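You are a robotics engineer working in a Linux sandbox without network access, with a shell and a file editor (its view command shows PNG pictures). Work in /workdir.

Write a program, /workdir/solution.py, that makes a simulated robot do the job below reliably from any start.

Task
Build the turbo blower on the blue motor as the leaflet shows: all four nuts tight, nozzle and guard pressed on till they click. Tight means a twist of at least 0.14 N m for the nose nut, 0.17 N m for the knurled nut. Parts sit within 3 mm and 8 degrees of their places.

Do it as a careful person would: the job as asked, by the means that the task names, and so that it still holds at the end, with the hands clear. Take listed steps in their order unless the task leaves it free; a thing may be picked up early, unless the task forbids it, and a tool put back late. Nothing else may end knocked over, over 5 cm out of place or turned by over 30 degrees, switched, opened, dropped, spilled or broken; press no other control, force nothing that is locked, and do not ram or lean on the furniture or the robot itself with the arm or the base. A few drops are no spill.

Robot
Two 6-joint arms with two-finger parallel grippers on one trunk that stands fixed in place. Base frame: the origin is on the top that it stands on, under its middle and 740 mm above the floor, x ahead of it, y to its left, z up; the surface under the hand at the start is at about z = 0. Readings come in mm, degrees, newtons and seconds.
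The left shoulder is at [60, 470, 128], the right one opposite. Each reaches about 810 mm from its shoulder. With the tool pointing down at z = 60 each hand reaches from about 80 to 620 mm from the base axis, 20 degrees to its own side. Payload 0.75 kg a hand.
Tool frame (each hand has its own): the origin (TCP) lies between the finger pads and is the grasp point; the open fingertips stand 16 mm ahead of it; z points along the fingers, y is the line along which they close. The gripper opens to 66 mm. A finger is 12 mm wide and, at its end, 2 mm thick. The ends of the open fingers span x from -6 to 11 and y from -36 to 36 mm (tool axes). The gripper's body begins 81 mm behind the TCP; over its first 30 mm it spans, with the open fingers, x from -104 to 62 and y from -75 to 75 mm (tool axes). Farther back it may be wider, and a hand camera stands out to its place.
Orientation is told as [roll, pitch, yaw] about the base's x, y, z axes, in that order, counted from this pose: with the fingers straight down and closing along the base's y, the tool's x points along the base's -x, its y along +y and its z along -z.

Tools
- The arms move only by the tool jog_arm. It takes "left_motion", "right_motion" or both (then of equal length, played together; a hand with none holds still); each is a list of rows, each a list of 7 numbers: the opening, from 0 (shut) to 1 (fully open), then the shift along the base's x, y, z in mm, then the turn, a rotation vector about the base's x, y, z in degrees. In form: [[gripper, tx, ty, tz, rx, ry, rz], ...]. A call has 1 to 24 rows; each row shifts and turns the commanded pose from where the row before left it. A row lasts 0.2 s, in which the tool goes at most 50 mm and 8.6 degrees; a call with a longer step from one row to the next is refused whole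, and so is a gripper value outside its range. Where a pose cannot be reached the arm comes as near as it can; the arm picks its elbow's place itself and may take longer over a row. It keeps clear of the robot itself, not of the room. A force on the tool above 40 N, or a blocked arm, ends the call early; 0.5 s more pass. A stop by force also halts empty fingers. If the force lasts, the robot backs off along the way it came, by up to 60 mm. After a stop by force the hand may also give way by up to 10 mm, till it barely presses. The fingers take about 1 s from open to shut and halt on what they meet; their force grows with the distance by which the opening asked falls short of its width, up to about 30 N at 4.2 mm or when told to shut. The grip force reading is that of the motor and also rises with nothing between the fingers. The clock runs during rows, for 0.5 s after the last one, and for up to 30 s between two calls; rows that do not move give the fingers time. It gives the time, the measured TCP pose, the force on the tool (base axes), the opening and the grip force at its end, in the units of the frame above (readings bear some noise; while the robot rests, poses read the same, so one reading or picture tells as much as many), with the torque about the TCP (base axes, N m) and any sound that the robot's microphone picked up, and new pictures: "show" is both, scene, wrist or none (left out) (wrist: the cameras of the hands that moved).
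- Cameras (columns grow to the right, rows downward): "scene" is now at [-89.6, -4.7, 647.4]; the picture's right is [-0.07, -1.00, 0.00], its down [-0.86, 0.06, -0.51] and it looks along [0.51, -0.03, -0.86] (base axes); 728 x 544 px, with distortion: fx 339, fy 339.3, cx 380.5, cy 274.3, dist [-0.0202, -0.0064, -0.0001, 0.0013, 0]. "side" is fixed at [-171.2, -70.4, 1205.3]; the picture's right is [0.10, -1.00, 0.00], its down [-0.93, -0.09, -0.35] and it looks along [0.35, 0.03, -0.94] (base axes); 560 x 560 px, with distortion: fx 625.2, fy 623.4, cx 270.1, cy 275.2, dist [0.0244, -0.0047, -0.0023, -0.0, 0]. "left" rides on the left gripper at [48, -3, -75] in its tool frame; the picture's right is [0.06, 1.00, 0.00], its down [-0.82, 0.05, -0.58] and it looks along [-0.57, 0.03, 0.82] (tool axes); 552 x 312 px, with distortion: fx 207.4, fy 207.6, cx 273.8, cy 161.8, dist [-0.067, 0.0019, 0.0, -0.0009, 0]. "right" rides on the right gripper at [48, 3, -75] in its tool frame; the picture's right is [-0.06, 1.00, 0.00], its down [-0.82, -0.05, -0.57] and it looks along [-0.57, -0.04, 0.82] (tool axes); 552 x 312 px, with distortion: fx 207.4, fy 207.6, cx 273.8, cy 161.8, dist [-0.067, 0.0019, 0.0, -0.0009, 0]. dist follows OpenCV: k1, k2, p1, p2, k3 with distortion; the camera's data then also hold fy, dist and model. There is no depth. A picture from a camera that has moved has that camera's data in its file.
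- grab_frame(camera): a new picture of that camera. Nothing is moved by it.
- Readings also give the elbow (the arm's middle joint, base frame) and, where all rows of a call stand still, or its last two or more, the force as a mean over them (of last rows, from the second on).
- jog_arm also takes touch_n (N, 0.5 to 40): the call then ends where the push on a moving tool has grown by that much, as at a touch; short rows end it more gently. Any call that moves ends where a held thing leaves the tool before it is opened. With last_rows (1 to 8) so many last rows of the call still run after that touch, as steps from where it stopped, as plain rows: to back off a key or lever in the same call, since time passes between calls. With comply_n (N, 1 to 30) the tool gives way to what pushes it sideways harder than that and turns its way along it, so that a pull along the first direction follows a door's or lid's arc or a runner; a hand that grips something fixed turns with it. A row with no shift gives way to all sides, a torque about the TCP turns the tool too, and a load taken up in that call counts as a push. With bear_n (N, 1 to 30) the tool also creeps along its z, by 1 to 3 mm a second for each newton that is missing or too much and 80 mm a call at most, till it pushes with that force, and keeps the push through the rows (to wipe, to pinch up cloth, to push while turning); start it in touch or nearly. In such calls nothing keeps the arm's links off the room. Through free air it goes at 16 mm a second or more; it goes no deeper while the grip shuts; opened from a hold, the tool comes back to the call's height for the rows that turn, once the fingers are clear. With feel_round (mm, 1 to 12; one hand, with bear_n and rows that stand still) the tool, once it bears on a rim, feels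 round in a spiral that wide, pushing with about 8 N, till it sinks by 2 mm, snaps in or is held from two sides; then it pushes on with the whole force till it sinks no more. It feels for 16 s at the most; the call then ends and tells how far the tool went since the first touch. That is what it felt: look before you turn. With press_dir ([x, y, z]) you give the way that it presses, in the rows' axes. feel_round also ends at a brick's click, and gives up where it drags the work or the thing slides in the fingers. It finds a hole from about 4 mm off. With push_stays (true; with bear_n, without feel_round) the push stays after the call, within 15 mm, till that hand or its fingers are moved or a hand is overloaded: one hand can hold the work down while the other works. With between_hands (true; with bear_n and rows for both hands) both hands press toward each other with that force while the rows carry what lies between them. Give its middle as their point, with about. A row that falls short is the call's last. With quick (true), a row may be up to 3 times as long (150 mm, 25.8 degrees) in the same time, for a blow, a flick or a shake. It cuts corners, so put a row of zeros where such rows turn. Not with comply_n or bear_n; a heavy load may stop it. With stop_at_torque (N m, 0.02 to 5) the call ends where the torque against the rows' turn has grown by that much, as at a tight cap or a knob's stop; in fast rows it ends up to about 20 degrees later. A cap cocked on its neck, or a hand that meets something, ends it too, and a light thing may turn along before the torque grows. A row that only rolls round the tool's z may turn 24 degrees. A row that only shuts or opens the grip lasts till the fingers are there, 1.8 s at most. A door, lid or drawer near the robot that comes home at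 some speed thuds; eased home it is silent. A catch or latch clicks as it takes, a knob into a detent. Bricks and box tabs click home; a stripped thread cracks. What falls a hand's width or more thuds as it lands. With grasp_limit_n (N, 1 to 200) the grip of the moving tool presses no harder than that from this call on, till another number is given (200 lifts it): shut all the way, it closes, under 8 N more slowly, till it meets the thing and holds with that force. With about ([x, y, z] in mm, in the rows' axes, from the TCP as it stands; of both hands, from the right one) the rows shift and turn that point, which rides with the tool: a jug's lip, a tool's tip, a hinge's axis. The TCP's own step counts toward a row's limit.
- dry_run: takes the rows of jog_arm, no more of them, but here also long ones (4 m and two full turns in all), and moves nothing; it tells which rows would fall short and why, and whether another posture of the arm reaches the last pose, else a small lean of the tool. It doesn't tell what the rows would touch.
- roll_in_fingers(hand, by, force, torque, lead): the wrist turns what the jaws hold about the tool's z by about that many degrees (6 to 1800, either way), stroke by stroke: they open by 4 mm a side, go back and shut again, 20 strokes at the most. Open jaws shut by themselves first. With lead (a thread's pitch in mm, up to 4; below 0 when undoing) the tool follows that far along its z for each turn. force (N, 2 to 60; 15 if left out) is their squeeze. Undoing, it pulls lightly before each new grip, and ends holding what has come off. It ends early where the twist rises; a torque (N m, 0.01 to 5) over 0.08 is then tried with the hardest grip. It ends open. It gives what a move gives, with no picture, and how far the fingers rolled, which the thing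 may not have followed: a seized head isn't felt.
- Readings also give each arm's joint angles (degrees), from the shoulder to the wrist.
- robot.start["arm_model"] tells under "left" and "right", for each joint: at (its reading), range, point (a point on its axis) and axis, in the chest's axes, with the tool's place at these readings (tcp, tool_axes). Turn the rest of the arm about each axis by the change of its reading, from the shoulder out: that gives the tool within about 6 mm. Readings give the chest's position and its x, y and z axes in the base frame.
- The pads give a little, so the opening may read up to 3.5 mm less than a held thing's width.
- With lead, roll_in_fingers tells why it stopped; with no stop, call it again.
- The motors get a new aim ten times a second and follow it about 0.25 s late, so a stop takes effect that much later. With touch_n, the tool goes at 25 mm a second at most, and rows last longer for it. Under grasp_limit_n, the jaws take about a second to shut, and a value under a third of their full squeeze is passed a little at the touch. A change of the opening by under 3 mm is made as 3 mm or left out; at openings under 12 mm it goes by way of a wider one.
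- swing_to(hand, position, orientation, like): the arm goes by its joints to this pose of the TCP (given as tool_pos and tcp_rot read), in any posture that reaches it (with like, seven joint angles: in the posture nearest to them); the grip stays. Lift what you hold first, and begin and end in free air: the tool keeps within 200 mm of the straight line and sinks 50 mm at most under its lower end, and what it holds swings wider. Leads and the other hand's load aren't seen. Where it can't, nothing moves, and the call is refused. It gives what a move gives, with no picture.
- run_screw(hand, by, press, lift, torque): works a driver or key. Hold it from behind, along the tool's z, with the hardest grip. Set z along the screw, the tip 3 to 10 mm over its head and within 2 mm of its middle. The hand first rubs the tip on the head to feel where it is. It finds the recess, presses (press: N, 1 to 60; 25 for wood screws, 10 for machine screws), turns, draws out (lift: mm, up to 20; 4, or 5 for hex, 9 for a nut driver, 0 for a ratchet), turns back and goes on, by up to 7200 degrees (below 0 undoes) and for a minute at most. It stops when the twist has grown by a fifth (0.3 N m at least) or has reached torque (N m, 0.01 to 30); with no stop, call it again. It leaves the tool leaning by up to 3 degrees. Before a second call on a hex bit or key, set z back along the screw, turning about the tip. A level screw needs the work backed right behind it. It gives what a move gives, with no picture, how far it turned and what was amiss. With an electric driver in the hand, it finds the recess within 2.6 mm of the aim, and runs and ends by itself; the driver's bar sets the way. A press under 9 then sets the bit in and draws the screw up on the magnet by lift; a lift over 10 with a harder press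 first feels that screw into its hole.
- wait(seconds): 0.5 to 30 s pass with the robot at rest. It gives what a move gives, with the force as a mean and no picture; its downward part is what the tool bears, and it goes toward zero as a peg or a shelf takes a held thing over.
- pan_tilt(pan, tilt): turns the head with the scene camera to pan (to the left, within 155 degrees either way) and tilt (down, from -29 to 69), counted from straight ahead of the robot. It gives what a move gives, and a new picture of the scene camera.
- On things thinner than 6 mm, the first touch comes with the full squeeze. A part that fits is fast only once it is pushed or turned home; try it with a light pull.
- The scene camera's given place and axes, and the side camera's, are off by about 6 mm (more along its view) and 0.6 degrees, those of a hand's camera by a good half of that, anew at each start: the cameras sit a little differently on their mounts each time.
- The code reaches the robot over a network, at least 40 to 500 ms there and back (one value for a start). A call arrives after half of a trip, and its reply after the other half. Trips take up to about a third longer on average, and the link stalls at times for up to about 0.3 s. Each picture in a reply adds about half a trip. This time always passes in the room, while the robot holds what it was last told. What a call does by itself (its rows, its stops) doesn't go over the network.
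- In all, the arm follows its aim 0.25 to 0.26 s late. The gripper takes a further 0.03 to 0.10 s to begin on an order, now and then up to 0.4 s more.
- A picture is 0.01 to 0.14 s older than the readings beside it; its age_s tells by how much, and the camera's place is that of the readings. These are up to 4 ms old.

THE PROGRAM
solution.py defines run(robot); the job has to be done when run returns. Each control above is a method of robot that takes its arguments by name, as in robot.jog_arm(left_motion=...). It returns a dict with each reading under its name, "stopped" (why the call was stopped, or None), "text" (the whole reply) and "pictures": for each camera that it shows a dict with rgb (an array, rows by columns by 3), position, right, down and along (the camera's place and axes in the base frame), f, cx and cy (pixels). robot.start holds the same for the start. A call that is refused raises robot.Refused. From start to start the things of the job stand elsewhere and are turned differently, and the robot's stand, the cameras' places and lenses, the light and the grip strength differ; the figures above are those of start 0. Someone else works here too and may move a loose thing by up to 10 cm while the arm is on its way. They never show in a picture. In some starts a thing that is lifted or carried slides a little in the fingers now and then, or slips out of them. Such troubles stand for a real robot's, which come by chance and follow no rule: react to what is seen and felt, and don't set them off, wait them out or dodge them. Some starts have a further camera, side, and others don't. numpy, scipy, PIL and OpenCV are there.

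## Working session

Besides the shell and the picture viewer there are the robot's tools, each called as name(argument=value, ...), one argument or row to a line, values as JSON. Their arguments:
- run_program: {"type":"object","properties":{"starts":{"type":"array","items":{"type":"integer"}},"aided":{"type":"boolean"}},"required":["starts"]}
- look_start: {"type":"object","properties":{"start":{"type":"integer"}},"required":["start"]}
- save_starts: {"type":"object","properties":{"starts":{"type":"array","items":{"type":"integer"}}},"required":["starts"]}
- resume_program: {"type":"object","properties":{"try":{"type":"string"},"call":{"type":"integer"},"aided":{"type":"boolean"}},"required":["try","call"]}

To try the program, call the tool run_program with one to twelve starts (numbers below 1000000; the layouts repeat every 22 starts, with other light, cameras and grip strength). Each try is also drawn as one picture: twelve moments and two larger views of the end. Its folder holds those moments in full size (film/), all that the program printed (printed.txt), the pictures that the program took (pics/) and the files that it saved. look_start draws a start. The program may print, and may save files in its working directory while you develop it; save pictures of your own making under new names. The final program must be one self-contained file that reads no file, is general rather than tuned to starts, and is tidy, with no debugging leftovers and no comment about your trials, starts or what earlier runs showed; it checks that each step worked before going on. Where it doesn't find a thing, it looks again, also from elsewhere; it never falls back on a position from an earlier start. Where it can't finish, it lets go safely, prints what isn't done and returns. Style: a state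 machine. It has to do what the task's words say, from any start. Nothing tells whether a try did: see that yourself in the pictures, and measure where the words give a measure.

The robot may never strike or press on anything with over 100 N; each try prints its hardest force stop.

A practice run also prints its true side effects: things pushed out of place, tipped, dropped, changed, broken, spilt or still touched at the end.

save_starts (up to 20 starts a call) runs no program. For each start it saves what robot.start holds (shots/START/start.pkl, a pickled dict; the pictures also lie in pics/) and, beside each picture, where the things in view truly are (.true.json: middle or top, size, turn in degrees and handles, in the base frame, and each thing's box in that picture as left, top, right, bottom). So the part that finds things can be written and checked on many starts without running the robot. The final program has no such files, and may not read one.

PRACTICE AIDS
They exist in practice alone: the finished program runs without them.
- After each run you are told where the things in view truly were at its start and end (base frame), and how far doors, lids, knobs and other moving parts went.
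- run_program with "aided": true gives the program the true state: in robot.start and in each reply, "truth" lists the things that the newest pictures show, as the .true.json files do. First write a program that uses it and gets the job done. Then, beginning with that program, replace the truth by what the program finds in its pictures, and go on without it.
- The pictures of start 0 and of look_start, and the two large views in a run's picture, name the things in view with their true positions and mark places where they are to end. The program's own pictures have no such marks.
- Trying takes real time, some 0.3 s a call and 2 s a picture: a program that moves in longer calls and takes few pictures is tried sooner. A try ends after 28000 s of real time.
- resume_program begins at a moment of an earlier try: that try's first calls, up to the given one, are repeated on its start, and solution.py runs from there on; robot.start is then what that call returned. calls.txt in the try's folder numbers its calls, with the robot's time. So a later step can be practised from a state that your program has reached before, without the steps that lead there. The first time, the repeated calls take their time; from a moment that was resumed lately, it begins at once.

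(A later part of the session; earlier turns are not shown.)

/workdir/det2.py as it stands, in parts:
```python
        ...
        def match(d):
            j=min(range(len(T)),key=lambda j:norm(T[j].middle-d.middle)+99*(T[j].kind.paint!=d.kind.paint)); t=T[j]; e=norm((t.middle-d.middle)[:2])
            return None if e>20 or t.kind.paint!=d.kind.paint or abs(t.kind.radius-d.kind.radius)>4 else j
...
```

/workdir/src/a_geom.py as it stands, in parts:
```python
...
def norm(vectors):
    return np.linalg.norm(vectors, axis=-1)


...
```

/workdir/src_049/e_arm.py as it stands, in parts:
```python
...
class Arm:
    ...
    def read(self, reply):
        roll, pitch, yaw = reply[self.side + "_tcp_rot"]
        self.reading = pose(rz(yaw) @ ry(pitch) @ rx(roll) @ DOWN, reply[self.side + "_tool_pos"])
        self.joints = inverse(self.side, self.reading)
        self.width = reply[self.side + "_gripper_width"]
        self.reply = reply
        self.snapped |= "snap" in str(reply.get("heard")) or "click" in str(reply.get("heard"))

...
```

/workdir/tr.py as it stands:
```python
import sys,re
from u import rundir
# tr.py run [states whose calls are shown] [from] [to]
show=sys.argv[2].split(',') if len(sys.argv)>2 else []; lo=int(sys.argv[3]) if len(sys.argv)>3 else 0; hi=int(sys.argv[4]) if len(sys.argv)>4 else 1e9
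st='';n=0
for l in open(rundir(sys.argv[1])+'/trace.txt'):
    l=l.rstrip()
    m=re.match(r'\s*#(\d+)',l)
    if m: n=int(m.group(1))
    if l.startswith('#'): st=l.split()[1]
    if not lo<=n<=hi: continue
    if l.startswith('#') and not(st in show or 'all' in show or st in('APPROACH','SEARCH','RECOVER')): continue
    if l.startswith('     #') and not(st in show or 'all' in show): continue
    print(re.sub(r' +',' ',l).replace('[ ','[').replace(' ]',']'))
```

```bash
cd /workdir && python tr.py 51_66 all 345 400 | cut -c1-200
```

```text
 #345 r rows 5 w 7.0 gf 33 F [6. 8. 10.] rel [11.5 -0.4 7.4 -0.1 -7.8 -0.1]
 #346 r rows 7 w 7.0 gf 33 F [7. 12. -3.] rel [-0.1 0.1 5.2 -0.2 -8.1 0.2]
 #347 r rows 5 w 7.0 gf 33 F [-2. -3. 1.] rel [-0. -0.3 7.4 -0.3 -7.4 0.1]
 #348 r rows 4 w 7.0 gf 33 F [-15. -20. -2.] rel [-2. 0.1 6. -0.1 -0.4 -0.]
 #349 r rows 5 w 7.0 gf 33 F [-16. -24. -4.] rel [-2. -0.2 3. 0. 0.5 -0.]
 #350 r rows 3 w 7.8 gf 6 F [-7. -10. -0.] rel [-1.2 -0.3 2.6 -0.1 0.3 0.3]
 #351 r rows 3 w 7.8 gf 6 F [4. 5. 9.] rel [-0.5 -0.3 -1.2 -0.1 0.1 0.3]
#351 RELEASE diffuser vane left 11 cpu 71
 #352 r rows 3 w 16.6 gf 0 F [8. 10. 4.] at [372. -29. 102.]
 #353 r rows 4 w 16.6 gf 0 F [-5. -9. -7.] at [371. -30. 127.]
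#353 CHECK diffuser vane left 11 cpu 71
 #354 r rows 12 w 65.9 gf 0 F [3. 2. 6.] at [440. -63. 126.]
 on_motor diffuser vane share 0.80 n 45 seen 1.00 [-0.1 -0.3 -1.1 -2.1 1. 0.4] at [369.3 -35.7 86.7] TRUE c[371. -38. 88.] z[76. 100.] yaw 73 tilt 0
#354 NEXT diffuser vane left 10 cpu 71
#355 SEARCH diffuser vane left 10 cpu 72
 #356 r rows 19 w 65.9 gf 0 F [11. 2. 6.] at [290. -471. 289.]
 #358 l rows 16 w 65.5 gf 0 F [7. 8. 4.] at [181. 583. 175.]
 #359 l rows 16 w 65.5 gf 0 F [-8. 2. -8.] at [292. 467. 292.]
 #360 r rows 17 w 65.9 gf 0 F [-10. -10. -2.] at [389. -271. 126.]
 #361 r rows 17 w 65.9 gf 0 F [11. -5. 2.] at [219. -556. 116.]
 stock pics/405_right.png +vane[142 -140]
#361 NEXT diffuser vane left 10 cpu 76
#362 APPROACH diffuser vane left 10 cpu 77
 #364 r rows 32 w 20.7 gf 0 F [-3. -9. 2.] at [151. -146. 83.]
 examine diffuser vane share 0.56 n 48 seen 1.00 [-10.5 7.2 -0.1 0.1 -0. 24.3] at [147.5 -151. 11.7] TRUE c[144. -151. 15.] z[0. 30.] yaw -3 tilt 90
 #365 r rows 8 w 65.9 gf 0 F [-1. -9. 1.] at [127. -120. 75.]
 examine diffuser vane share 0.48 n 41 seen 1.00 [-0.1 -0.5 -0.1 0.1 -0. 7.5] at [147.4 -151.4 11.7] TRUE c[144. -151. 15.] z[0. 30.] yaw -3 tilt 90
#365 APPROACH diffuser vane left 10 cpu 79
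 #366 r rows 11 w 20.7 gf 0 F [-1. 1. -8.] at [157. -154. 81.]
 examine diffuser vane share 0.46 n 21 seen 1.00 [-1.8 -1.7 -0.1 0. 0. 3.8] at [149.4 -150. 11.7] TRUE c[144. -151. 15.] z[0. 30.] yaw -3 tilt 90
 #367 r rows 9 w 65.9 gf 0 F [3. 14. -2.] at [129. -136. 73.]
 examine diffuser vane share 0.53 n 38 seen 1.00 [-0.7 -0.6 0. 0.1 -0. 2.6] at [148.2 -151. 11.8] TRUE c[144. -151. 15.] z[0. 30.] yaw -3 tilt 90
 #368 r rows 11 w 20.4 gf 0 F [-5. -11. -2.] at [159. -152. 82.]
#368 GRASP diffuser vane left 10 cpu 81
 #369 r rows 6 w 20.4 gf 0 F [2. 0. 6.] rel [-1.5 -2.6 -18. -0.1 -0.1 -0.]
 sharpen diffuser vane share 0.37 n 25 seen 1.00 [-1.1 -0.4 -0.1 -0. 0. -0.2] at [149.3 -150.7 11.7] TRUE c[144. -151. 15.] z[0. 30.] yaw -3 tilt 90
 #370 r rows 2 w 20.4 gf 0 F [-1. -9. 4.] rel [0.3 -1.9 -15.5 0. 0.1 -0.]
 #371 r rows 2 w 20.4 gf 0 F [-1. -6. 2.] rel [0.3 -1.1 -15.4 -0.2 0. -0.]
 #372 r rows 4 w 20.4 gf 0 F [1. 1. 6.] rel [0.2 2.5 -0. -0.8 -0.4 -0.]
 #373 r rows 2 w 20.4 gf 0 F [-1. 2. 4.] rel [1.1 0.5 0.9 -0.4 -0.1 -0.1]
 #374 r rows 3 w 5.9 gf 33 F [1. 3. 5.] rel [1.2 0. 1.2 -0.3 -0.1 -0.1]
 #375 r rows 2 w 5.9 gf 33 F [-1. 1. -10.] rel [1.5 0.6 -2.6 -0.2 0. -0.1]
 #376 r rows 8 w 5.9 gf 34 F [-0. 2. -9.] rel [1.5 0.5 -53.8 0. -0.1 -0.]
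 in_hand diffuser vane share 0.61 n 44 seen 1.00 [-1. -0. -12.6 -0.3 -4.6 0.1] at [159.6 -151.1 53.5] TRUE c[154. -151. 69.] z[54. 85.] yaw -95 tilt 90
#376 CARRY diffuser vane left 10 cpu 81
 #378 r rows 29 w 5.9 gf 32 F [0. 1. 6.] rel [10.8 0.8 21. 0.1 -7.9 -0.2]
 in_hand diffuser vane share 0.57 n 44 seen 1.00 [-0.1 0.7 -0.3 0.7 -0.4 -0.1] at [328.4 -103.6 108.3] TRUE c[333. -109. 125.] z[109. 141.] yaw 4 tilt 93
#378 SLOT diffuser vane left 10 cpu 81
 #379 r rows 3 w 5.9 gf 33 F [0. 2. 7.] rel [11.7 0.6 13.8 0.2 -7.8 -0.1]
 #380 r rows 2 w 5.9 gf 34 F [-1. 0. 3.] rel [11. -2. 11.5 -0.7 -7.8 0.1]
 #381 r rows 2 w 5.9 gf 33 F [-6. -11. -3.] rel [10.6 -0. 13.8 -0.3 -7.8 -0.]
 #382 r rows 5 w 5.9 gf 33 F [1. 1. 6.] rel [9.5 1.2 8.2 0.1 -7.8 -0.2]
 #383 r rows 7 w 5.9 gf 33 F [0. 0. 6.] rel [-2.2 1. 4.7 0.1 -7.8 -0.2]
 #384 r rows 5 w 5.9 gf 33 F [8. 16. 1.] rel [-3.4 1.7 4.4 0.1 -6.9 0.]
 #385 r rows 4 w 5.9 gf 32 F [-10. -12. -1.] rel [-2.2 0.7 1.1 0.1 -0.1 0.3]
 #386 r rows 5 w 5.9 gf 33 F [-9. -12. -1.] rel [-1.4 2.4 2.6 0.3 0.1 0.2]
 #387 r rows 3 w 6.7 gf 6 F [-6. -9. -0.] rel [-1.2 2.9 2.7 0.3 0.1 0.2]
 #388 r rows 3 w 6.7 gf 6 F [-0. 1. 5.] rel [-1. 1.7 -2.2 0.4 0.1 0.3]
#388 RELEASE diffuser vane left 10 cpu 81
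 #389 r rows 3 w 16.6 gf 0 F [5. 6. 2.] at [324. -101. 112.]
 #390 r rows 3 w 16.6 gf 0 F [1. 2. -8.] at [324. -102. 127.]
#390 CHECK diffuser vane left 10 cpu 81
 #391 r rows 9 w 65.9 gf 0 F [8. 13. 0.] at [262. -155. 138.]
 on_motor diffuser vane share 0.36 n 18 seen 0.89 [3.1 0.8 8.6 -0.5 -2.4 0.6] at [322.1 -100.4 96.3] TRUE c[326. -104. 99.] z[84. 114.] yaw 47 tilt 90
 #392 r rows 24 w 65.9 gf 0 F [2. 1. -8.] at [290. -470. 291.]
 #393 l rows 21 w 65.5 gf 0 F [-14. 21. -5.] at [406. -65. 145.]
 on_motor diffuser vane share 0.18 n 10 seen 1.00 [0.7 -0. 1.3 0.1 7.6 0.2] at [321.3 -101.1 89.] TRUE c[326. -104. 99.] z[84. 114.] yaw 47 tilt 90
 stock pics/436_right.png +vane~[328 -89]
 stock pics/438_left.png +vane~[265 -253]
!! the diffuser vane is not in its seat
#393 RECOVER diffuser vane left 10 cpu 83
#393 NEXT diffuser vane left 10 cpu 83
 stock pics/439_scene.png -vane~[265 -253]
#394 APPROACH diffuser vane left 10 cpu 84
 #395 l rows 13 w 65.5 gf 0 F [1. -5. 5.] at [263. -127. 147.]
 examine diffuser vane share 0.52 n 40 seen 1.00 [-15.2 -0.2 18.8 -68.3 67.2 59.6] at [331.2 -105. 95.6] TRUE c[326. -104. 99.] z[84. 114.] yaw 47 tilt 90
#395 APPROACH diffuser vane left 10 cpu 85
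 #396 l rows 24 w 65.5 gf 0 F [11. -1. 6.] at [292. 465. 292.]
 #398 r rows 29 w 20.4 gf 0 F [-8. -13. -4.] at [319. -100. 168.]
 examine diffuser vane share 0.42 n 18 seen 0.83 [14.3 20.5 1.8 89.4 -10.1 -0.6] at [316. -108.3 85.6] TRUE c[326. -104. 99.] z[84. 114.] yaw 47 tilt 90
 #399 r rows 12 w 65.9 gf 0 F [-11. -20. -7.] at [349. -71. 185.]
 examine diffuser vane share 0.54 n 33 seen 0.81 [9.2 0.7 -1.3 0. -0.1 -4.9] at [322.4 -102.2 94.3] TRUE c[326. -104. 99.] z[84. 114.] yaw 47 tilt 90
#399 APPROACH diffuser vane left 10 cpu 87
```

```bash
cd /workdir && python tr.py 51_66 all 278 312 | cut -c1-200; python - <<'E'
from u import *
E
ls runs/051_start66 | grep -v ck_
```

```text
 #278 r rows 4 w 16.6 gf 0 F [-10. -17. -7.] at [371. -29. 131.]
#278 CHECK diffuser vane left 11 cpu 63
 #279 r rows 12 w 65.9 gf 0 F [6. 4. 4.] at [442. -62. 117.]
 on_motor diffuser vane share 0.77 n 24 seen 0.55 [-4.1 0.1 3.6 -0.3 20.9 -0.3] at [369.3 -35.7 90.7] TRUE c[371. -38. 92.] z[76. 108.] yaw 73 tilt 18
#279 UNSEAT diffuser vane left 11 cpu 63
 #280 r rows 14 w 20.7 gf 0 F [14. 20. 6.] at [374. -31. 136.]
 #281 r rows 3 w 20.7 gf 0 F [14. 20. 5.] at [374. -30. 124.]
 #282 r rows 2 w 20.7 gf 0 F [7. 8. -2.] at [371. -30. 121.]
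 #283 r rows 4 w 20.7 gf 0 F [14. 17. 2.] at [371. -29. 104.]
 #284 r rows 2 w 20.7 gf 0 F [1. 1. -2.] at [371. -28. 112.]
 #285 r rows 2 w 20.7 gf 0 F [4. 6. -0.] at [372. -29. 105.]
 #286 r rows 2 w 20.7 gf 0 F [4. 5. 2.] at [373. -29. 113.]
 #287 r rows 3 w 6.7 gf 32 F [1. 2. 0.] at [372. -27. 113.]
 #288 r rows 10 w 6.7 gf 33 F [19. 22. 4.] rel [0.6 0.6 11. -0.5 0.7 -0.7]
 #289 r rows 4 w 6.7 gf 32 F [18. 20. 6.] rel [0.8 1. 8.4 -0.8 0.1 -0.7]
 #290 r rows 3 w 14.8 gf 0 F [-1. -0. -0.] rel [0.9 1.7 9.7 -0.7 0.1 -0.7]
 #291 r rows 2 w 15.2 gf 1 F [11. 9. 4.] rel [1.8 6.1 8.7 -0.6 0.2 -0.9]
 #292 r rows 2 w 15.5 gf 2 F [15. 14. 6.] rel [2.3 6.5 7.1 -0.7 0.1 -1.1]
 #293 r rows 3 w 7.0 gf 33 F [20. 17. 6.] rel [2.1 3.1 6.8 -1.5 0.1 -1.2]
 #294 r rows 4 w 7.0 gf 32 F [11. 4. -7.] rel [1. 2.6 7.3 -2.4 0.6 -1.1]
 in_hand diffuser vane share 0.51 n 41 seen 1.00 [-2.5 -1.2 -0.3 -1.4 -0.5 3.4] at [367.3 -36.6 94.7] TRUE c[369. -37. 92.] z[76. 108.] yaw 71 tilt 18
 in_hand diffuser vane share 0.67 n 31 seen 1.00 [-4.6 0.3 6.2 -0.4 -5. 1.8] at [364.5 -40.9 101.1] TRUE c[369. -37. 92.] z[76. 108.] yaw 71 tilt 18
 in_hand diffuser vane share 0.49 n 39 seen 1.00 [0.4 -1.1 -0. -1.4 0. 3.8] at [366.9 -37.6 94.9] TRUE c[369. -37. 92.] z[76. 108.] yaw 71 tilt 18
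 in_hand diffuser vane share 0.56 n 45 seen 1.00 [-4.2 0.3 -6.6 0.6 14. -0.2] at [367.4 -33.3 88.] TRUE c[369. -37. 92.] z[76. 108.] yaw 71 tilt 18
 in_hand diffuser vane share 0.67 n 31 seen 1.00 [-4.6 0.3 6.2 -0.4 -5. 1.8] at [364.5 -40.9 101.1] TRUE c[369. -37. 92.] z[76. 108.] yaw 71 tilt 18
#294 SLOT diffuser vane left 11 cpu 64
 #295 r rows 5 w 6.7 gf 33 F [-10. -21. 3.] rel [8.8 0.8 11.9 -0.7 -7.2 -1.3]
 #296 r rows 2 w 6.7 gf 33 F [-16. -28. -2.] rel [11.5 -0.2 11.6 0.1 -7.8 0.]
 #297 r rows 5 w 6.7 gf 33 F [12. 11. 19.] rel [13.1 -0.5 8.9 0. -8.7 -0.1]
 #298 r rows 7 w 6.7 gf 33 F [18. 24. 8.] rel [2.4 -0.1 8.1 -0.4 -9.3 0.8]
 #299 r rows 5 w 6.7 gf 33 F [18. 18. 10.] rel [0.9 -0.1 8.4 -0.4 -8.3 0.4]
 #300 r rows 4 w 6.7 gf 33 F [12. 17. 7.] rel [-1.9 4. 9.3 0.1 -0.4 0.4] stopped in row 4 (right hand): the force on the tool passed its limit at 40 N (the readings are from after the stop)
!! stopped in row 4 (right hand): the force on the tool passed its limit at 40 N (the readings are from after the stop); the commanded pose is now the measured one
#300 RECOVER diffuser vane left 11 cpu 64
 #302 r rows 3 w 6.7 gf 33 F [-4. -6. -4.] rel [-1.8 3.9 9.4 0.1 -0.4 0.4]
 #303 r rows 6 w 6.7 gf 32 F [-16. -24. -8.] rel [-2.5 4.1 34.3 0.1 -0.3 0.2]
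#303 CARRY diffuser vane left 11 cpu 64
 #304 r rows 22 w 6.7 gf 33 F [1. 1. 6.] rel [-2.7 -0.6 25.2 0.1 0.1 0.]
 in_hand diffuser vane share 0.16 n 11 seen 1.00 [-1.2 0.9 -0.1 -0.4 -0.2 -1.5] at [131.4 -149.9 36.7] TRUE c[142. -151. 39.] z[23. 56.] yaw 179 tilt 95
#304 SET_DOWN diffuser vane left 11 cpu 65
 #305 r rows 4 w 6.7 gf 33 F [-0. 2. 7.] rel [0.2 -0.1 4.9 0.1 -0.2 0.1]
 #306 r rows 4 w 6.7 gf 32 F [-0. 2. 17.] rel [0.3 -0.4 1.3 0.1 -0.1 0.]
 #307 r rows 3 w 20.7 gf 0 F [1. 2. 0.] rel [0.3 -0.5 1.2 0.1 -0.1 0.]
 #308 r rows 8 w 20.7 gf 0 F [0. 1. -10.] at [158. -150. 74.]
#308 APPROACH diffuser vane left 11 cpu 65
 #309 r rows 6 w 20.7 gf 0 F [5. 14. -1.] at [144. -151. 82.]
 examine diffuser vane share 0.38 n 27 seen 1.00 [12.2 -1.2 -0.1 0. 0. 178.7] at [147.5 -151.7 11.7] TRUE c[144. -151. 15.] z[0. 30.] yaw -3 tilt 90
 #310 r rows 8 w 65.9 gf 0 F [2. 7. -6.] at [141. -145. 73.]
 examine diffuser vane share 0.42 n 30 seen 1.00 [12.3 -0.2 -0.1 0. 0.1 174.3] at [147.6 -150.6 11.7] TRUE c[144. -151. 15.] z[0. 30.] yaw -3 tilt 90
#310 NEXT diffuser vane left 11 cpu 67
#311 APPROACH diffuser vane left 11 cpu 68
 #312 r rows 17 w 65.9 gf 0 F [3. 2. -7.] at [290. -470. 290.]
calls.txt
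film
film.png
log.pkl
pics
printed.txt
solution.py
trace.txt
```

```bash
cd /workdir && cat src/k_look.py && cat vend.py | head -40
```

```text
# ---------------------------------------------------------------- a close look at one part

def turned_onto_lugs(view, kind, frame, covered):
    """The casing's pose turned about its axis till it meets the holes in its lugs, if they show; any other part's as it is."""
    if kind is not CASING:
        return frame
    edges = kind.shape.edges(carry(inv(frame), view.pose[:3, 3]))
    holes = edges[(norm(edges.points[:, :2]) > 71) & (edges.cue == DARK)]
    frames = frame @ np.array([pose(rz(yaw)) for yaw in np.arange(-25, 25.1, 0.5)])
    scores = edge_scores(view, holes, frames, covered)
    return frames[scores.argmax()] if scores.max() > 0.48 else frame


def sharpen(view, kind, frame, doubt, covered=None):
    """Fit a part that rests on a level, within so many mm of a guess."""
    turning = not kind.round or abs(frame[2, 2]) < 0.9
    middle = shift(*carry(frame, kind.middle))
    starts = []
    for yaw in (-12, -6, 0, 6, 12) if turning else (0,):
        turned = middle @ pose(rz(yaw)) @ inv(middle) @ frame
        edges = kind.shape.edges(carry(inv(turned), view.pose[:3, 3]))
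        frames = shifted(turned, grid_of(doubt, 1.0))
        scores = edge_scores(view, edges[::len(edges.points) // 70 + 1], frames, covered)
        starts.append((scores.max(), frames[scores.argmax()]))
    start = max(starts, key=lambda entry: entry[0])[1]
    spread = spread_about(shift(*carry(start, kind.middle)), start, (2, 2, 0.8, 0.3, 0.3, 6 if turning else 0.01))
    fit = fit_shape(view, kind.shape, start, spread, (4, 3, 2, 1.5, 1.5), covered)
    start = turned_onto_lugs(view, kind, fit.pose, covered)
    return fit if start is fit.pose else fit_shape(view, kind.shape, start, spread, (2, 1.5, 1.5), covered)


def mottling(view, frame):
    """How uneven the light is on the upper end of a standing knurled nut: its head is flat, its foot has shiny rings."""
    ring = (spokes(range(0, 360, 10)) * np.linspace(5.6, 10, 6)[:, None, None]).reshape(-1, 3)
    pixels = view.pixels(carry(frame, ring + KNURLED_NUT.height * UP))
    light = np.log(cv2.remap(view.colour[..., 1], np.float32([pixels]), None, cv2.INTER_LINEAR)[0] + 0.03)
    x, y, _ = ring.T
    sheen = np.stack([x ** 0, x, y, x * x, x * y, y * y], 1)
    return np.percentile(np.abs(light - sheen @ np.linalg.lstsq(sheen, light, rcond=None)[0]), 80)


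def examine(view, paint, thing, covered):
    """Of all that a thing may be, and all the ways it may lie, the kind and the fit that a close picture bears out best."""
    pixel, reach = view.pixels(thing.middle), int(doubt_of(thing) * view.scale(thing.middle))
    score, frame = best_cover(view, paint, thing.kind, thing.pose, reach)
    guesses = [(score * (1 if thing.kind is VANE else 1.08), thing.kind, frame)]
    for kind in (BEARING, KNURLED_NUT) if thing.kind.paint is Paint.BRASS else (thing.kind,):
        for rest in kind.rests:
            score, frame = covers(view, paint, kind, rest, pixel, reach, thing.level)[0]
            guesses.append((score, kind, frame))
            if kind is VANE:
                middle = shift(*carry(frame, kind.middle))
                score, frame = best_cover(view, paint, kind, middle @ pose(rz(180)) @ inv(middle) @ frame, 6)
                guesses.append((score, kind, frame))
    most = max(score for score, _, _ in guesses)
    fits = [(score / most if most > 9 else 0, kind, sharpen(view, kind, frame, 3, covered)) for score, kind, frame in guesses]
    _, kind, fit = max(fits, key=lambda entry: entry[0] + entry[2].share)
    if kind is KNURLED_NUT and abs(fit.pose[2, 2]) > 0.9:
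        upright, inverted = sorted((fit, sharpen(view, kind, fit.pose @ kind.flip, 2, covered)), key=lambda fit: -fit.pose[2, 2])
        fit = inverted if inverted.share + 1.5 * mottling(view, upright.pose) > upright.share + 0.02 else upright
    return kind, fit


def fit_displaced(view, shape, guess, axes, tight, loose, covered):
    """Fit a part that should be within the tight deviations (along and about these axes) but may be within the loose."""
    spread = spread_about(axes, guess, tight)
    near = fit_shape(view, shape, guess, spread, (5, 4, 3, 2, 1.5, 1.5), covered)
    spread = spread_about(axes, guess, loose)
    steps = np.random.default_rng(0).uniform(-1.6, 1.6, (1500, 6)) * loose
    frames = np.tile(np.eye(4), (len(steps), 1, 1))
    frames[:, :3, :3], frames[:, :3, 3] = Rotation.from_rotvec(steps[:, 3:], degrees=True).as_matrix(), steps[:, :3]
    frames = axes @ frames @ inv(axes) @ guess
    edges = shape.edges(carry(inv(guess), view.pose[:3, 3]))
    scores = edge_scores(view, edges[::len(edges.points) // 70 + 1], frames, covered)
    far = max((fit_shape(view, shape, guess, spread, (5, 4, 3, 2, 1.5, 1.5), covered, start)
               for start in (near.pose, *frames[np.argsort(-scores)[:2]])), key=lambda fit: fit.share)
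    return far if near.share < 0.45 and far.share > near.share + 0.2 else near


def in_hand(view, kind, hold):
    """Fit a part that the fingers hold; they hide nothing of what lies between them."""
    guess = view.tool @ hold
    covered = view.covered & ~view.cover([carry(guess, kind.hulls[0])], 3, onto=0 * view.covered)
    for _ in range(2):
        fit = fit_displaced(view, kind.shape, guess, view.tool @ shift(3, 0, 14), np.array([1, 0.5, 0.5, 0.7, 0.7, 2]),
                            np.array([3, 0.6, 3.5, 1.2, 8, 3]), covered)
        guess = turned_onto_lugs(view, kind, fit.pose, covered)
        if remoteness(guess, fit.pose) < 1.2:
            break
    return fit


def on_motor(view, kind, seat):
    """Fit a part that was left in its seat, where one end of a vane may have stayed up."""
    if kind is not VANE:
        return fit_displaced(view, Seated(kind.shape, {BEARING: 14, SLEEVE: 8}.get(kind, 0)), seat, seat,
                             np.array([0.6, 0.6, 0.5, 0.6, 0.6, 1]), np.array([0.7, 0.7, 5, 1, 1, 1]), view.covered)
    middle = seat @ shift(*kind.middle)
    spread = spread_about(middle, seat, (1.5, 0.7, 2, 1.5, 8, 1.5))
    starts = [middle @ pose(ry(tilt), rise * UP) @ shift(*-kind.middle)
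              for tilt, rise in ((0, 0), (8, 2), (-8, 2), (16, 4), (-16, 4), (0, SLOT_DEPTH))]
    fits = [fit_shape(view, SEATED_VANE_SHAPE, seat, spread, (4, 3, 2, 1.5, 1.5), start=start) for start in starts]
    return max(fits, key=lambda fit: fit.share + 0.1 * (fit is fits[0]))
from fits import *
import glob,pickle
out=[]
for d in sorted(glob.glob('runs/04[047]_start*')):
    n=d[6:8]+'_'+d.split('start')[1]
    try: K=notes(n)
    except Exception as e: print(n,e); continue
    seen=set()
    for k in K:
        if k['fn']!='in_hand' or 'vane' not in k['kind'] or k['n'] in seen: continue
        seen.add(k['n']); v=k['v']
        mask,corner=silhouette(v,VANE,k['pose']); P=window(paints(v.colour),corner,mask.shape)
        own=(P==Paint.ORANGE)|(P==Paint.RED)
        rows=np.flatnonzero((mask>0.6).any(1)); has=(own&(mask>0.6))[rows].any(1)
        top=np.argmax(has); bot=np.argmax(has[::-1])
        mid=carry(k['pose'],VANE.middle)
        T=[x for x in k['truth'] if 'vane' in x['name']]
        x=min(T,key=lambda x:norm(np.array(x['centre'])-mid)) if T else None
        tilt=np.degrees(np.arccos(abs(k['pose'][2,2])))
        tt=min(x['tilt'],180-x['tilt']) if x else -1
        out.append((n,k['n'],len(rows),top,bot,k['share'],tilt,tt,norm(np.array(x['centre'])-mid) if x else -1))
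pickle.dump(out,open('vend.pkl','wb'))
A=np.array([o[2:] for o in out]); print(len(A),np.percentile(A[:,1],[50,90,95,99]),np.percentile(A[:,2],[50,90,95,99]))
for o in out:
    if max(o[3:5])>7 or (abs(o[6]-o[7])>9 and o[8]<20): print('%s #%d rows %d top %d bot %d share %.2f tilt %.0f true %.0f d %.0f'%o)
```

```bash
cd /workdir && cat fits.py | head -40; python fits.py 51_66 vane 300 400 | tail -30
```

```text
from dv import *
import sys
KN={k.name:k for k in KINDS}
def notes(n,tag='fit'):
    d=rundir(n); out=[]
    for e in getlog(n):
        if e.get('tag')==tag:
            k=dict(e['kw']); k['n']=e['n']; p=dict(k['pic'])
            if not p.get('file'): continue
            p['file']=d+'/'+p['file']; v=mkview(p); v.pose=k['cam']; v.tool=k['tool']; v.covered=np.unpackbits(k['covered'])[:v.covered.size].reshape(v.covered.shape); k['v']=v; out.append(k)
    return out
if __name__=='__main__':
    ims=[]
    for n in sys.argv[1].split(','):
      for k in notes(n):
        if len(sys.argv)>2 and not all(w in k['fn']+k['kind'] for w in sys.argv[2].split(',')): continue
        if len(sys.argv)>3 and not int(sys.argv[3])<=k['n']<=int(sys.argv[4]): continue
        im=fitsize(overlay(k['v'],[(KN[k['kind']].shape,k['pose'])],5,10),330,330); cv2.putText(im,'%d %.2f'%(k['n'],k['share']),(0,14),0,.5,(255,255,255)); ims.append(im)
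    save('a',grid(ims[:20],5))
```

View /workdir/v/a.png

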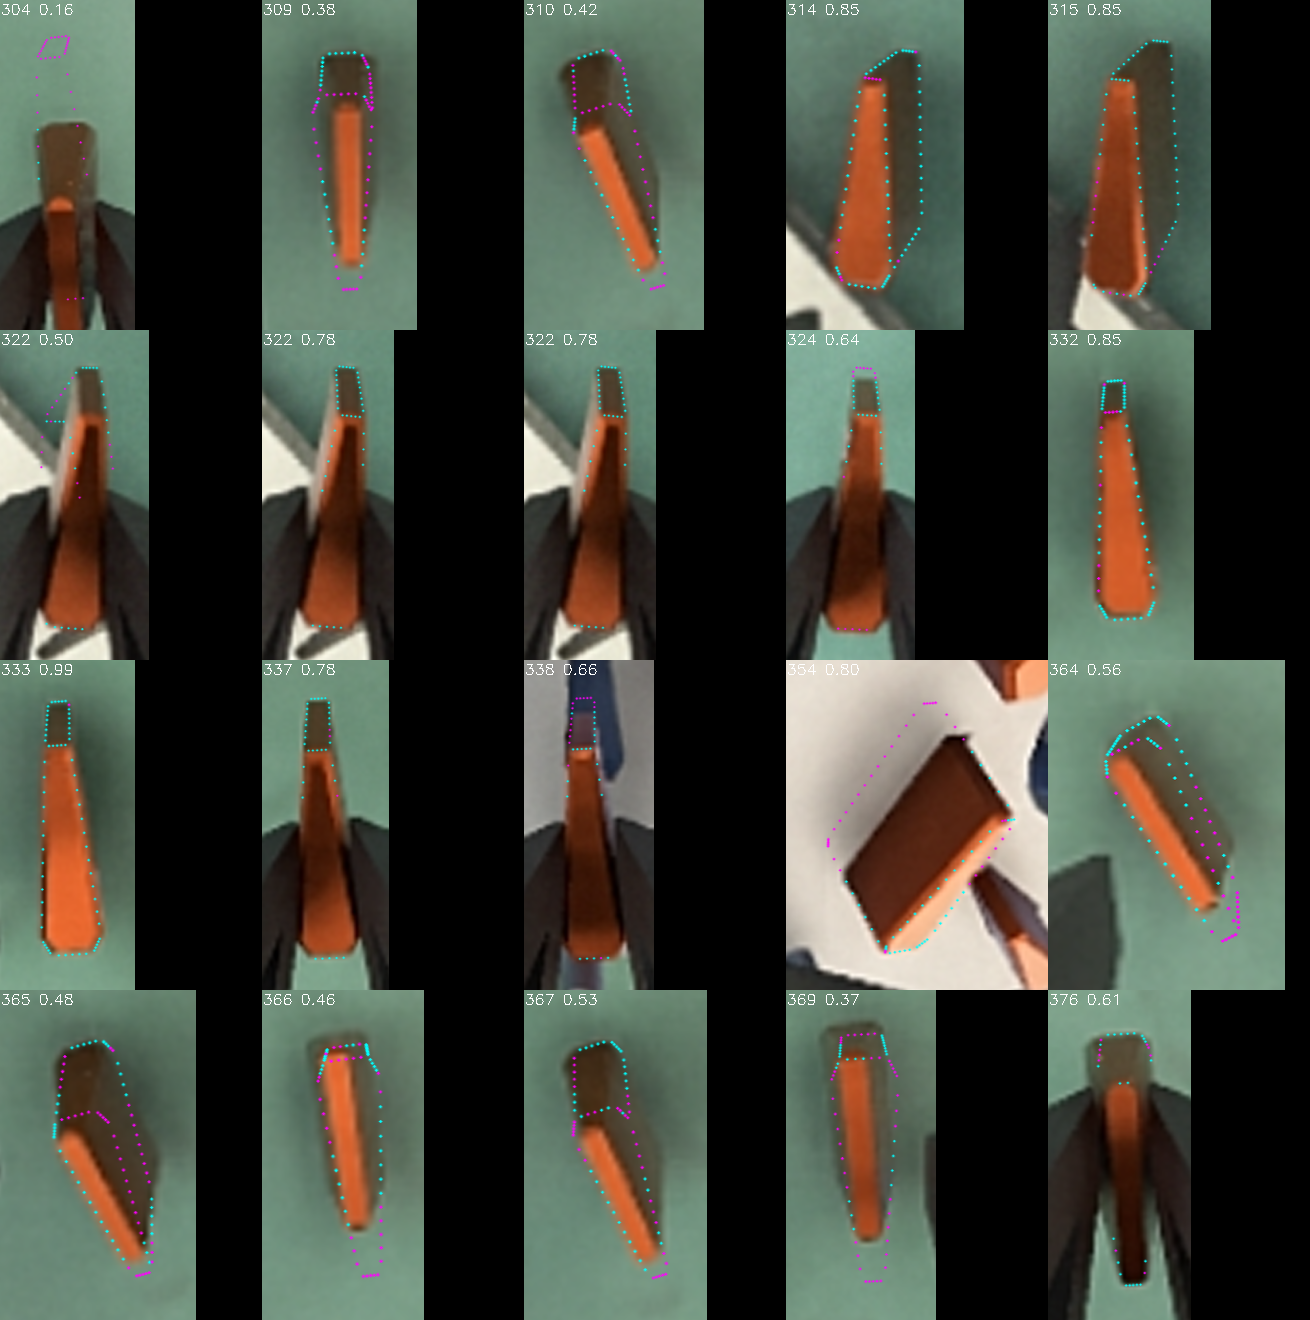

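```bash
cd /workdir && cat src/j_find.py
```

```text
# ---------------------------------------------------------------- finding the loose parts by their paint and outline

LIKENESS = {  # for a part of each paint, how much a pixel of each paint speaks for it
    Paint.SILVER: (-0.7, -0.12, 1, 0.6, -0.5, -0.3, -0.2, -0.5),
    Paint.BLACK: (-0.8, -0.12, 0.1, 1, -0.5, -0.5, -0.5, -0.5),
    Paint.RED: (-1, -0.12, -0.2, -0.2, 1, 0.3, -0.5, -0.5),
    Paint.ORANGE: (-1, -0.12, -0.2, 0.1, 0.3, 1, 0.3, -0.5),
    Paint.BRASS: (-1, -0.12, 0.5, 0.3, -0.5, 0.1, 1, 0.5),
    Paint.YELLOW: (-0.3, -0.12, -0.3, 0, -0.5, 0.2, 0.7, 1)}
GREYS = (Paint.SILVER, Paint.BLACK)
BORDER = 5


def silhouette(view, kind, frame):
    """How much of each pixel a part covers, in a piece of the picture with a border; and that piece's first pixel."""
    mirrors_the_bench = kind is SLEEVE and frame[2, 2] > 0.9
    outlines = [view.pixels(carry(frame, hull)) for hull in ([drum(7.6, 14, 14.6)] if mirrors_the_bench else kind.hulls)]
    corner = np.floor(np.concatenate(outlines).min(0)).astype(int) - BORDER
    size = np.ceil(np.concatenate(outlines).max(0)).astype(int) - corner + BORDER + 1
    fine = np.zeros(3 * size[::-1], np.float32)
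    for outline in outlines:
        cv2.fillConvexPoly(fine, cv2.convexHull(np.rint(3 * (outline - corner) + 1).astype(np.int32)), 1)
    return cv2.resize(fine, tuple(size), interpolation=cv2.INTER_AREA), corner


def window(paint, corner, shape):
    """A piece of a picture's paints; what lies outside the picture is hidden."""
    return cv2.warpAffine(paint, np.array([[1.0, 0, -corner[0]], [0, 1, -corner[1]]]), tuple(map(int, shape[::-1])),
                          flags=cv2.INTER_NEAREST, borderValue=int(Paint.HIDDEN))


def best_cover(view, paint, kind, frame, reach):
    """Shift a part by up to so many pixels till it best covers its own paint: the score and the pose."""
    mask, corner = silhouette(view, kind, frame)
    evidence = np.float32(LIKENESS[kind.paint])[window(paint, corner - reach, np.add(mask.shape, 2 * reach))]
    sums = cv2.matchTemplate(evidence, mask, cv2.TM_CCORR)
    offset = np.argwhere(sums >= sums.max() - 0.01)
    offset = offset[len(offset) // 2][::-1] - reach
    middle = carry(frame, kind.middle)
    return sums.max(), shift(*view.on_level(view.pixels(middle) + offset, middle[2])[0] - middle) @ frame


def covers(view, paint, kind, rest, pixel, reach, level):
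    """A part that rests in one way near a pixel, at all its turns: scores and poses, the best first."""
    spot = view.on_level(pixel, level + carry(kind.resting(rest), kind.middle)[2])[0]
    yaws = range(0, 360, 360 if kind.round and rest is not LYING else 15)
    odds = 1 if rest is UPRIGHT or kind is NOSE_NUT else 0.95 if rest is not LYING or view.scale(spot) > 1.3 else 0.7
    guesses = [best_cover(view, paint, kind, shift(z=level) @ kind.resting(rz(yaw) @ rest, *spot[:2]), reach) for yaw in yaws]
    guesses = [best_cover(view, paint, kind, frame, 4) for _, frame in sorted(guesses, key=lambda guess: -guess[0])[:6]]
    return sorted([(odds * score, frame) for score, frame in guesses], key=lambda guess: -guess[0])


def best_part(view, paint, kinds, blob, level):
    """The part that best explains a blob of pixels."""
    centre, half = blob.mean(0), np.ptp(blob, axis=0).max() / 2
    best, most = None, 0
    for kind, rest in [(kind, rest) for kind in kinds for rest in kind.rests[:2]]:
        size = kind.radius * view.scale(view.on_level(centre, level + kind.height / 2)[0])
        if 0.06 * size ** 2 < len(blob) < 25 * size ** 2 and size < 260:
            reach = int(np.clip(half - size, 0, 90) + 0.8 * size + 2)
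            score, frame = covers(view, paint, kind, rest, centre, reach, level)[0]
            if score > most:
                best, most = Thing(kind, frame, level), score
    return best


class Looks:
    """What a picture has of a thing: the share of it in sight, how well its paint fills that, the share of bare bench
    in it and around it, and the contrast there."""

    def __init__(self, view, paint, thing):
        mask, corner = silhouette(view, thing.kind, thing.pose)
        piece = window(paint, corner, mask.shape)
        near, far = (cv2.dilate(mask, np.ones((2 * by + 1,) * 2)) > 0.5 * mask.max() for by in (1, BORDER - 1))
        seen = mask * (piece != Paint.HIDDEN)
        self.shown = seen.sum() / mask.sum()
        self.fill = (np.take(LIKENESS[thing.kind.paint], piece) * seen).sum() / (seen.sum() + 1e-6)
        self.bare = mask[piece == Paint.BENCH].sum() / mask.sum()
        self.apart = np.mean(piece[far & ~near] == Paint.BENCH)
        light = window(view.colour[..., 1], corner, mask.shape)[near & (piece != Paint.HIDDEN)]
        self.contrast = np.ptp(np.log(np.percentile(light, (4, 96)) + 0.03)) if light.size else 0.0
        if thing.kind.paint in GREYS:
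            self.credible = self.shown > 0.55 and self.apart > 0.55 and self.fill > 0.35 and self.contrast > 0.4
            self.credible &= np.mean(piece[mask > 0.5] >= Paint.RED) < 0.15
        else:
            self.credible = self.shown > 0.25 and self.apart > 0.2 and self.fill > 0.55


def sight_parts(view, paint, level=0.0):
    """The parts that rest on a level, from a picture's paints in which all that is not loose is hidden."""
    paint, blobs, things = paint.copy(), [], []
    for own in LIKENESS:
        count, labels, stats, centres = cv2.connectedComponentsWithStats((paint == own).astype(np.uint8))
        scales = view.scale(view.on_level(centres, level + 10))
        blobs += [(area, own, np.argwhere(labels == i)[:, ::-1]) for i, area in enumerate(stats[:, 4] / scales ** 2)
                  if i and stats[i, 4] > 5 and 35 < area < 40000 and scales[i] > 0.3]
    for _, own, blob in sorted(blobs, key=lambda entry: (entry[1] in GREYS and entry[0] < 900, -entry[0])):
        kinds = [kind for kind in KINDS if LIKENESS[kind.paint][own] >= 0.5 or {own, kind.paint} == set(GREYS)]
        least = max(5, 0.15 * len(blob))
        while len(blob := blob[paint[blob[:, 1], blob[:, 0]] == own]) > least:
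            thing = best_part(view, paint, kinds, blob, level)
            looks = thing and Looks(view, paint, thing)
            if not thing or not looks.credible:
                break
            thing.clarity = view.scale(thing.middle) * looks.shown ** 2
            things.append(thing)
            paint[view.cover(thing.hulls, 2, onto=0 * view.covered) > 0] = Paint.HIDDEN
    return things


def find_white(view, paint, length, depth, open_behind):
    """A white strip that lies roughly along y with the bench around it, or with none behind it: a score and its pose."""
    step, rim = 2.5, 16
    places = np.stack(np.meshgrid(np.arange(150, 720, step), np.arange(-400, 700, step), 6.0, indexing="ij"), -1)[:, :, 0]
    laid = cv2.remap(paint, view.pixels(places).astype(np.float32), None, cv2.INTER_NEAREST, borderValue=int(Paint.HIDDEN))
    rows, columns = int(0.3 * length / step), int((length / 2 + 2 * rim) / step)
    evidence = np.pad(np.float32((-1, 0, 1, 0, 0, 0, 0, 0))[laid], [(rows, rows), (columns, columns)])
    local = step * np.moveaxis(np.mgrid[-rows:rows + 1, -columns:columns + 1], 0, -1)
    finds = []
    for yaw in np.arange(-24.0, 25):
        x, y = np.moveaxis(local @ rz(yaw)[:2, :2], -1, 0)
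        inside = (np.abs(x) < depth / 2) & (np.abs(y) < length / 2)
        near = (x > -depth / 2 - rim) & (x < depth / 2 + rim * (not open_behind)) & (np.abs(y) < length / 2 + rim)
        sums = cv2.matchTemplate(evidence, np.float32(2 * inside - 1) * near, cv2.TM_CCORR) / near.sum()
        finds.append((sums.max(), pose(rz(yaw), places[np.unravel_index(sums.argmax(), sums.shape)] * (1, 1, 0))))
    return max(finds, key=lambda find: find[0])


def doubt_of(thing):
    """How many mm off a thing's place may be."""
    return 7 + min(3 / (thing.clarity + 1e-6), 12) + 0.1 * thing.kind.radius


def bench_paints(room, view):
    """A picture's paints with all hidden that cannot be a loose part on the bench."""
    paint = paints(view.colour)
    rows, columns = paint.shape
    x, y, _ = view.on_level(np.mgrid[2:columns:4, 2:rows:4].T.reshape(-1, 2), 15).T
    beyond = ((x < -72) | (x > 680) | (np.abs(y) > 640)).reshape(len(range(2, rows, 4)), -1)
    hidden = cv2.resize(beyond.astype(np.uint8), (columns, rows), interpolation=cv2.INTER_NEAREST) | view.covered
    hidden = view.cover(room.screens(), 2, onto=hidden)
    behind = view.cover(room.fixtures(), 2, onto=hidden)
    paint[(hidden > 0) | ((behind > 0) & (paint < Paint.RED))] = Paint.HIDDEN
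    return paint


def plate_paints(room, view):
    """The same for the motor's plate, whose grey counts as the ground."""
    paint = paints(view.colour)
    paint[paint < Paint.RED] = Paint.BENCH
    over = view.cover([carry(room.motor, drum(PLATE_RADIUS - 2, 0, 12))], 0, onto=0 * view.covered)
    paint[(over == 0) | (view.cover([hull for thing in room.built for hull in thing.hulls], 4) > 0)] = Paint.HIDDEN
    return paint


def level_paints(room, view, level):
    return plate_paints(room, view) if level else bench_paints(room, view)


def furnish(room, view):
    """Find the leaflet and the rack in a picture from the head."""
    paint = paints(view.colour)
    paint[view.cover(ROBOT_HULLS + [carry(room.motor, hull) for hull in MOTOR_HULLS + SPIKE_HULLS], 1) > 0] = Paint.HIDDEN
    leaflet_score, strip = find_white(view, paint, 420, 30, True)
    room.leaflet = strip @ shift(-12)
    paint[view.cover([carry(room.leaflet, LEAFLET_HULL)], 2) > 0] = Paint.HIDDEN
    rack_score, room.rack = find_white(view, paint, 250, 50, False)
    return min(leaflet_score, rack_score) > 0.55


def renew(view, paint, old, new):
    """Take over a new sighting of a known part, but keep the way it lies unless the picture speaks against that."""
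    score, frame = best_cover(view, paint, old.kind, old.pose, int((doubt_of(old) + doubt_of(new)) * view.scale(old.middle)))
    same = new.kind is old.kind and score > 0.97 * best_cover(view, paint, new.kind, new.pose, 1)[0]
    old.kind, old.pose, old.clarity = new.kind, frame if same else new.pose, new.clarity


def vanished(view, paint, thing):
    scale = view.scale(thing.middle)
    if not (0.35 < scale < 4 and view.shows(view.pixels(thing.middle))):
        return False
    ghost = Thing(thing.kind, best_cover(view, paint, thing.kind, thing.pose, int(doubt_of(thing) * scale))[1])
    return Looks(view, paint, ghost).bare > (0.35 if thing.kind is CASING else 0.8)


def take_stock(room, view, level=0.0):
    """Bring the list of the loose parts on a level up to date from a picture; return its paints."""
    paint = level_paints(room, view, level)
    unmatched, fresh = [thing for thing in room.loose if thing.level == level], []
    for new in sorted(sight_parts(view, paint, level), key=lambda thing: -thing.kind.radius):
        alike = [old for old in unmatched if old.kind.paint is new.kind.paint and abs(old.kind.radius - new.kind.radius) < 3]
        old = min(alike, key=lambda old: norm(old.middle - new.middle), default=None)
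        if old and norm(old.middle - new.middle) < max(doubt_of(old) + doubt_of(new), 1.4 * new.kind.radius):
            unmatched.remove(old)
            if new.clarity > 0.8 * old.clarity or norm(old.middle - new.middle) > doubt_of(new):
                renew(view, paint, old, new)
        elif new.clarity > 0.05:
            fresh.append(new)
    room.loose = [thing for thing in room.loose if thing not in unmatched or not vanished(view, paint, thing)]
    for new in fresh:
        larger = [hull for old in room.loose if old.kind.radius > new.kind.radius + 3 and
                  (LIKENESS[old.kind.paint][new.kind.paint] >= 0.5 or {old.kind.paint, new.kind.paint} <= set(GREYS))
                  for hull in old.hulls]
        twin = any((old.kind.paint is new.kind.paint and norm(old.middle - new.middle) < 14)
                   or (old.clarity > new.clarity and clash(old, new)) for old in room.loose)
        if not twin and view.shows(view.pixels(new.middle), view.cover(larger, int(8 * view.scale(new.middle)), 0 * view.covered)):
            room.loose.append(new)
    return paint


def lookout(arms, room, points, worths, reaches, without=None, side=np.zeros(3)):
    """The arm and the tool's pose from which a hand's camera sees the most of these points, by their worth,
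    and sees them from the given side or its opposite."""
    points = points[np.random.default_rng(0).choice(len(points), 100, p=worths / worths.sum())]
    solids, choices = room.solids(without), [Choice()]
    for arm in arms:
        tools = looking_at(arm, room.solids(), np.tile(points, (20, 1)), reaches, 1.5, 28)[:160]
        if len(tools):
            cameras, lens = tools @ arm.mount, arm.first_view
            local = placed(np.linalg.inv(cameras), points)
            seen = lens.shows(lens.lens(local)) & (local[..., 2] > 40) & (norm(local) < 1.3 * reaches[1])
            seen = seen * np.clip(sight_gaps(solids, points, cameras[:, None, :3, 3]) / 6, 0, 1)
            aslant = np.minimum(np.abs(unit(cameras[:, :3, 3] - points.mean(0)) @ side), 0.62)
            costs = (arm.strain(tools) / 20 + (tilt_of(tools) / 200) ** 2 + remoteness(tools, arm.tool) / 4000
                     - seen.mean(1) - aslant)
            choices.append(Choice(costs.min(), arm, tools[costs.argmin()]))
    if min(choices).arm is None:
        raise Blocked("no hand can look there")
    return min(choices)
```

```bash
cd /workdir && cat > vsh.py <<'E'
import glob,re,sys
import numpy as np
rows=[]
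for d in sorted(glob.glob('runs/04[0479]_start*')+glob.glob('runs/051_start*')):
    n=d[6:8]+'_'+d.split('start')[1]; call=0; st=''
    try: L=open(d+'/trace.txt').read().split('\n')
    except: continue
    for i,l in enumerate(L):
        m=re.match(r' ?#(\d+) ',l)
        if m: call=int(m.group(1))
        m=re.match(r'#\d+ ([A-Z_]+) ',l)
        if m: st=m.group(1)
        m=re.match(r' in_hand diffuser vane share ([\d.]+) .*?at \[(.*?)\] TRUE c\[(.*?)\].*tilt (\d+)',l)
        if m and st=='CARRY':
            a=np.array(m.group(2).split(),float); b=np.array(m.group(3).split(),float); t=int(m.group(4)); t=min(t,180-t)
            nxt=[x.split()[1] for x in L[i:i+3] if re.match(r'#\d+ [A-Z]',x)]
            rows.append((n,call,float(m.group(1)),t,np.linalg.norm(a-b),nxt[0] if nxt else ''))
S=np.array([r[2] for r in rows]); print(len(S),np.percentile(S,[1,2,5,10,50]))
for r in rows:
    if r[2]<0.47 or (r[3]>17 and r[5]=='SLOT') : print('%s #%d share %.2f tilt %d d %.0f %s'%r)
E
python vsh.py
```

```text
Traceback (most recent call last):
  File "/workdir/vsh.py", line 18, in <module>
    S=np.array([r[2] for r in rows]); print(len(S),np.percentile(S,[1,2,5,10,50]))
                                                   ~~~~~~~~~~~~~^^^^^^^^^^^^^^^^^
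IndexError: index -1 is out of bounds for axis 0 with size 0
```

```bash
cd /workdir && cat tr.py; grep -n -A3 'CARRY diffuser' runs/051_start66/trace.txt | head -8 | cut -c1-250
```

```text
import sys,re
from u import rundir
# tr.py run [states whose calls are shown] [from] [to]
show=sys.argv[2].split(',') if len(sys.argv)>2 else []; lo=int(sys.argv[3]) if len(sys.argv)>3 else 0; hi=int(sys.argv[4]) if len(sys.argv)>4 else 1e9
st='';n=0
for l in open(rundir(sys.argv[1])+'/trace.txt'):
    l=l.rstrip()
    m=re.match(r'\s*#(\d+)',l)
    if m: n=int(m.group(1))
    if l.startswith('#'): st=l.split()[1]
    if not lo<=n<=hi: continue
    if l.startswith('#') and not(st in show or 'all' in show or st in('APPROACH','SEARCH','RECOVER')): continue
    if l.startswith('     #') and not(st in show or 'all' in show): continue
    print(re.sub(r' +',' ',l).replace('[ ','[').replace(' ]',']'))
148:#113 CARRY diffuser vane left 16 cpu 41
149-     #114 l rows 14 w 7.0 gf 33 F [-9. 18. -3.] rel [ 9.6  1.1 21.3 -0.2 -7.9  0.3]    
150-   in_hand diffuser vane share 0.71 n 51 seen 1.00 [ 3.5  0.4 -0.4  0.7  0.1 -4. ]  at [284.1  -2.2 109. ] TRUE c[286.  -4. 112.] z[ 97. 126.] yaw 173 tilt 9
151:#114 CARRY diffuser vane left 16 cpu 41
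152-     #115 l rows 5 w 7.0 gf 33 F [-10.  19.  -4.] rel [ 8.6  1.4 21.5  0.1 -7.6  0.2]    
153-   in_hand diffuser vane share 0.75 n 54 seen 1.00 [ 0.   0.1 -0.1  0.3 -0.  -0.7]  at [288.5  -2.3 108.9] TRUE c[290.  -4. 112.] z[ 97. 126.] yaw 177 tilt 9
154-#115 SLOT diffuser vane left 16 cpu 41
--
```

```bash
cd /workdir && sed -i "s|    for i,l in enumerate(L):|    L=[re.sub(r' +',' ',l).replace('[ ','[').replace(' ]',']') for l in L]\n    for i,l in enumerate(L):|" vsh.py && python vsh.py
```

```text
514 [0.4813 0.5126 0.55   0.58   0.7   ]
44_22 #148 share 0.37 tilt 7 d 7 SLOT
47_44 #167 share 0.54 tilt 41 d 11 SLOT
51_66 #304 share 0.16 tilt 85 d 11 SET_DOWN
51_66 #378 share 0.57 tilt 87 d 18 SLOT
```

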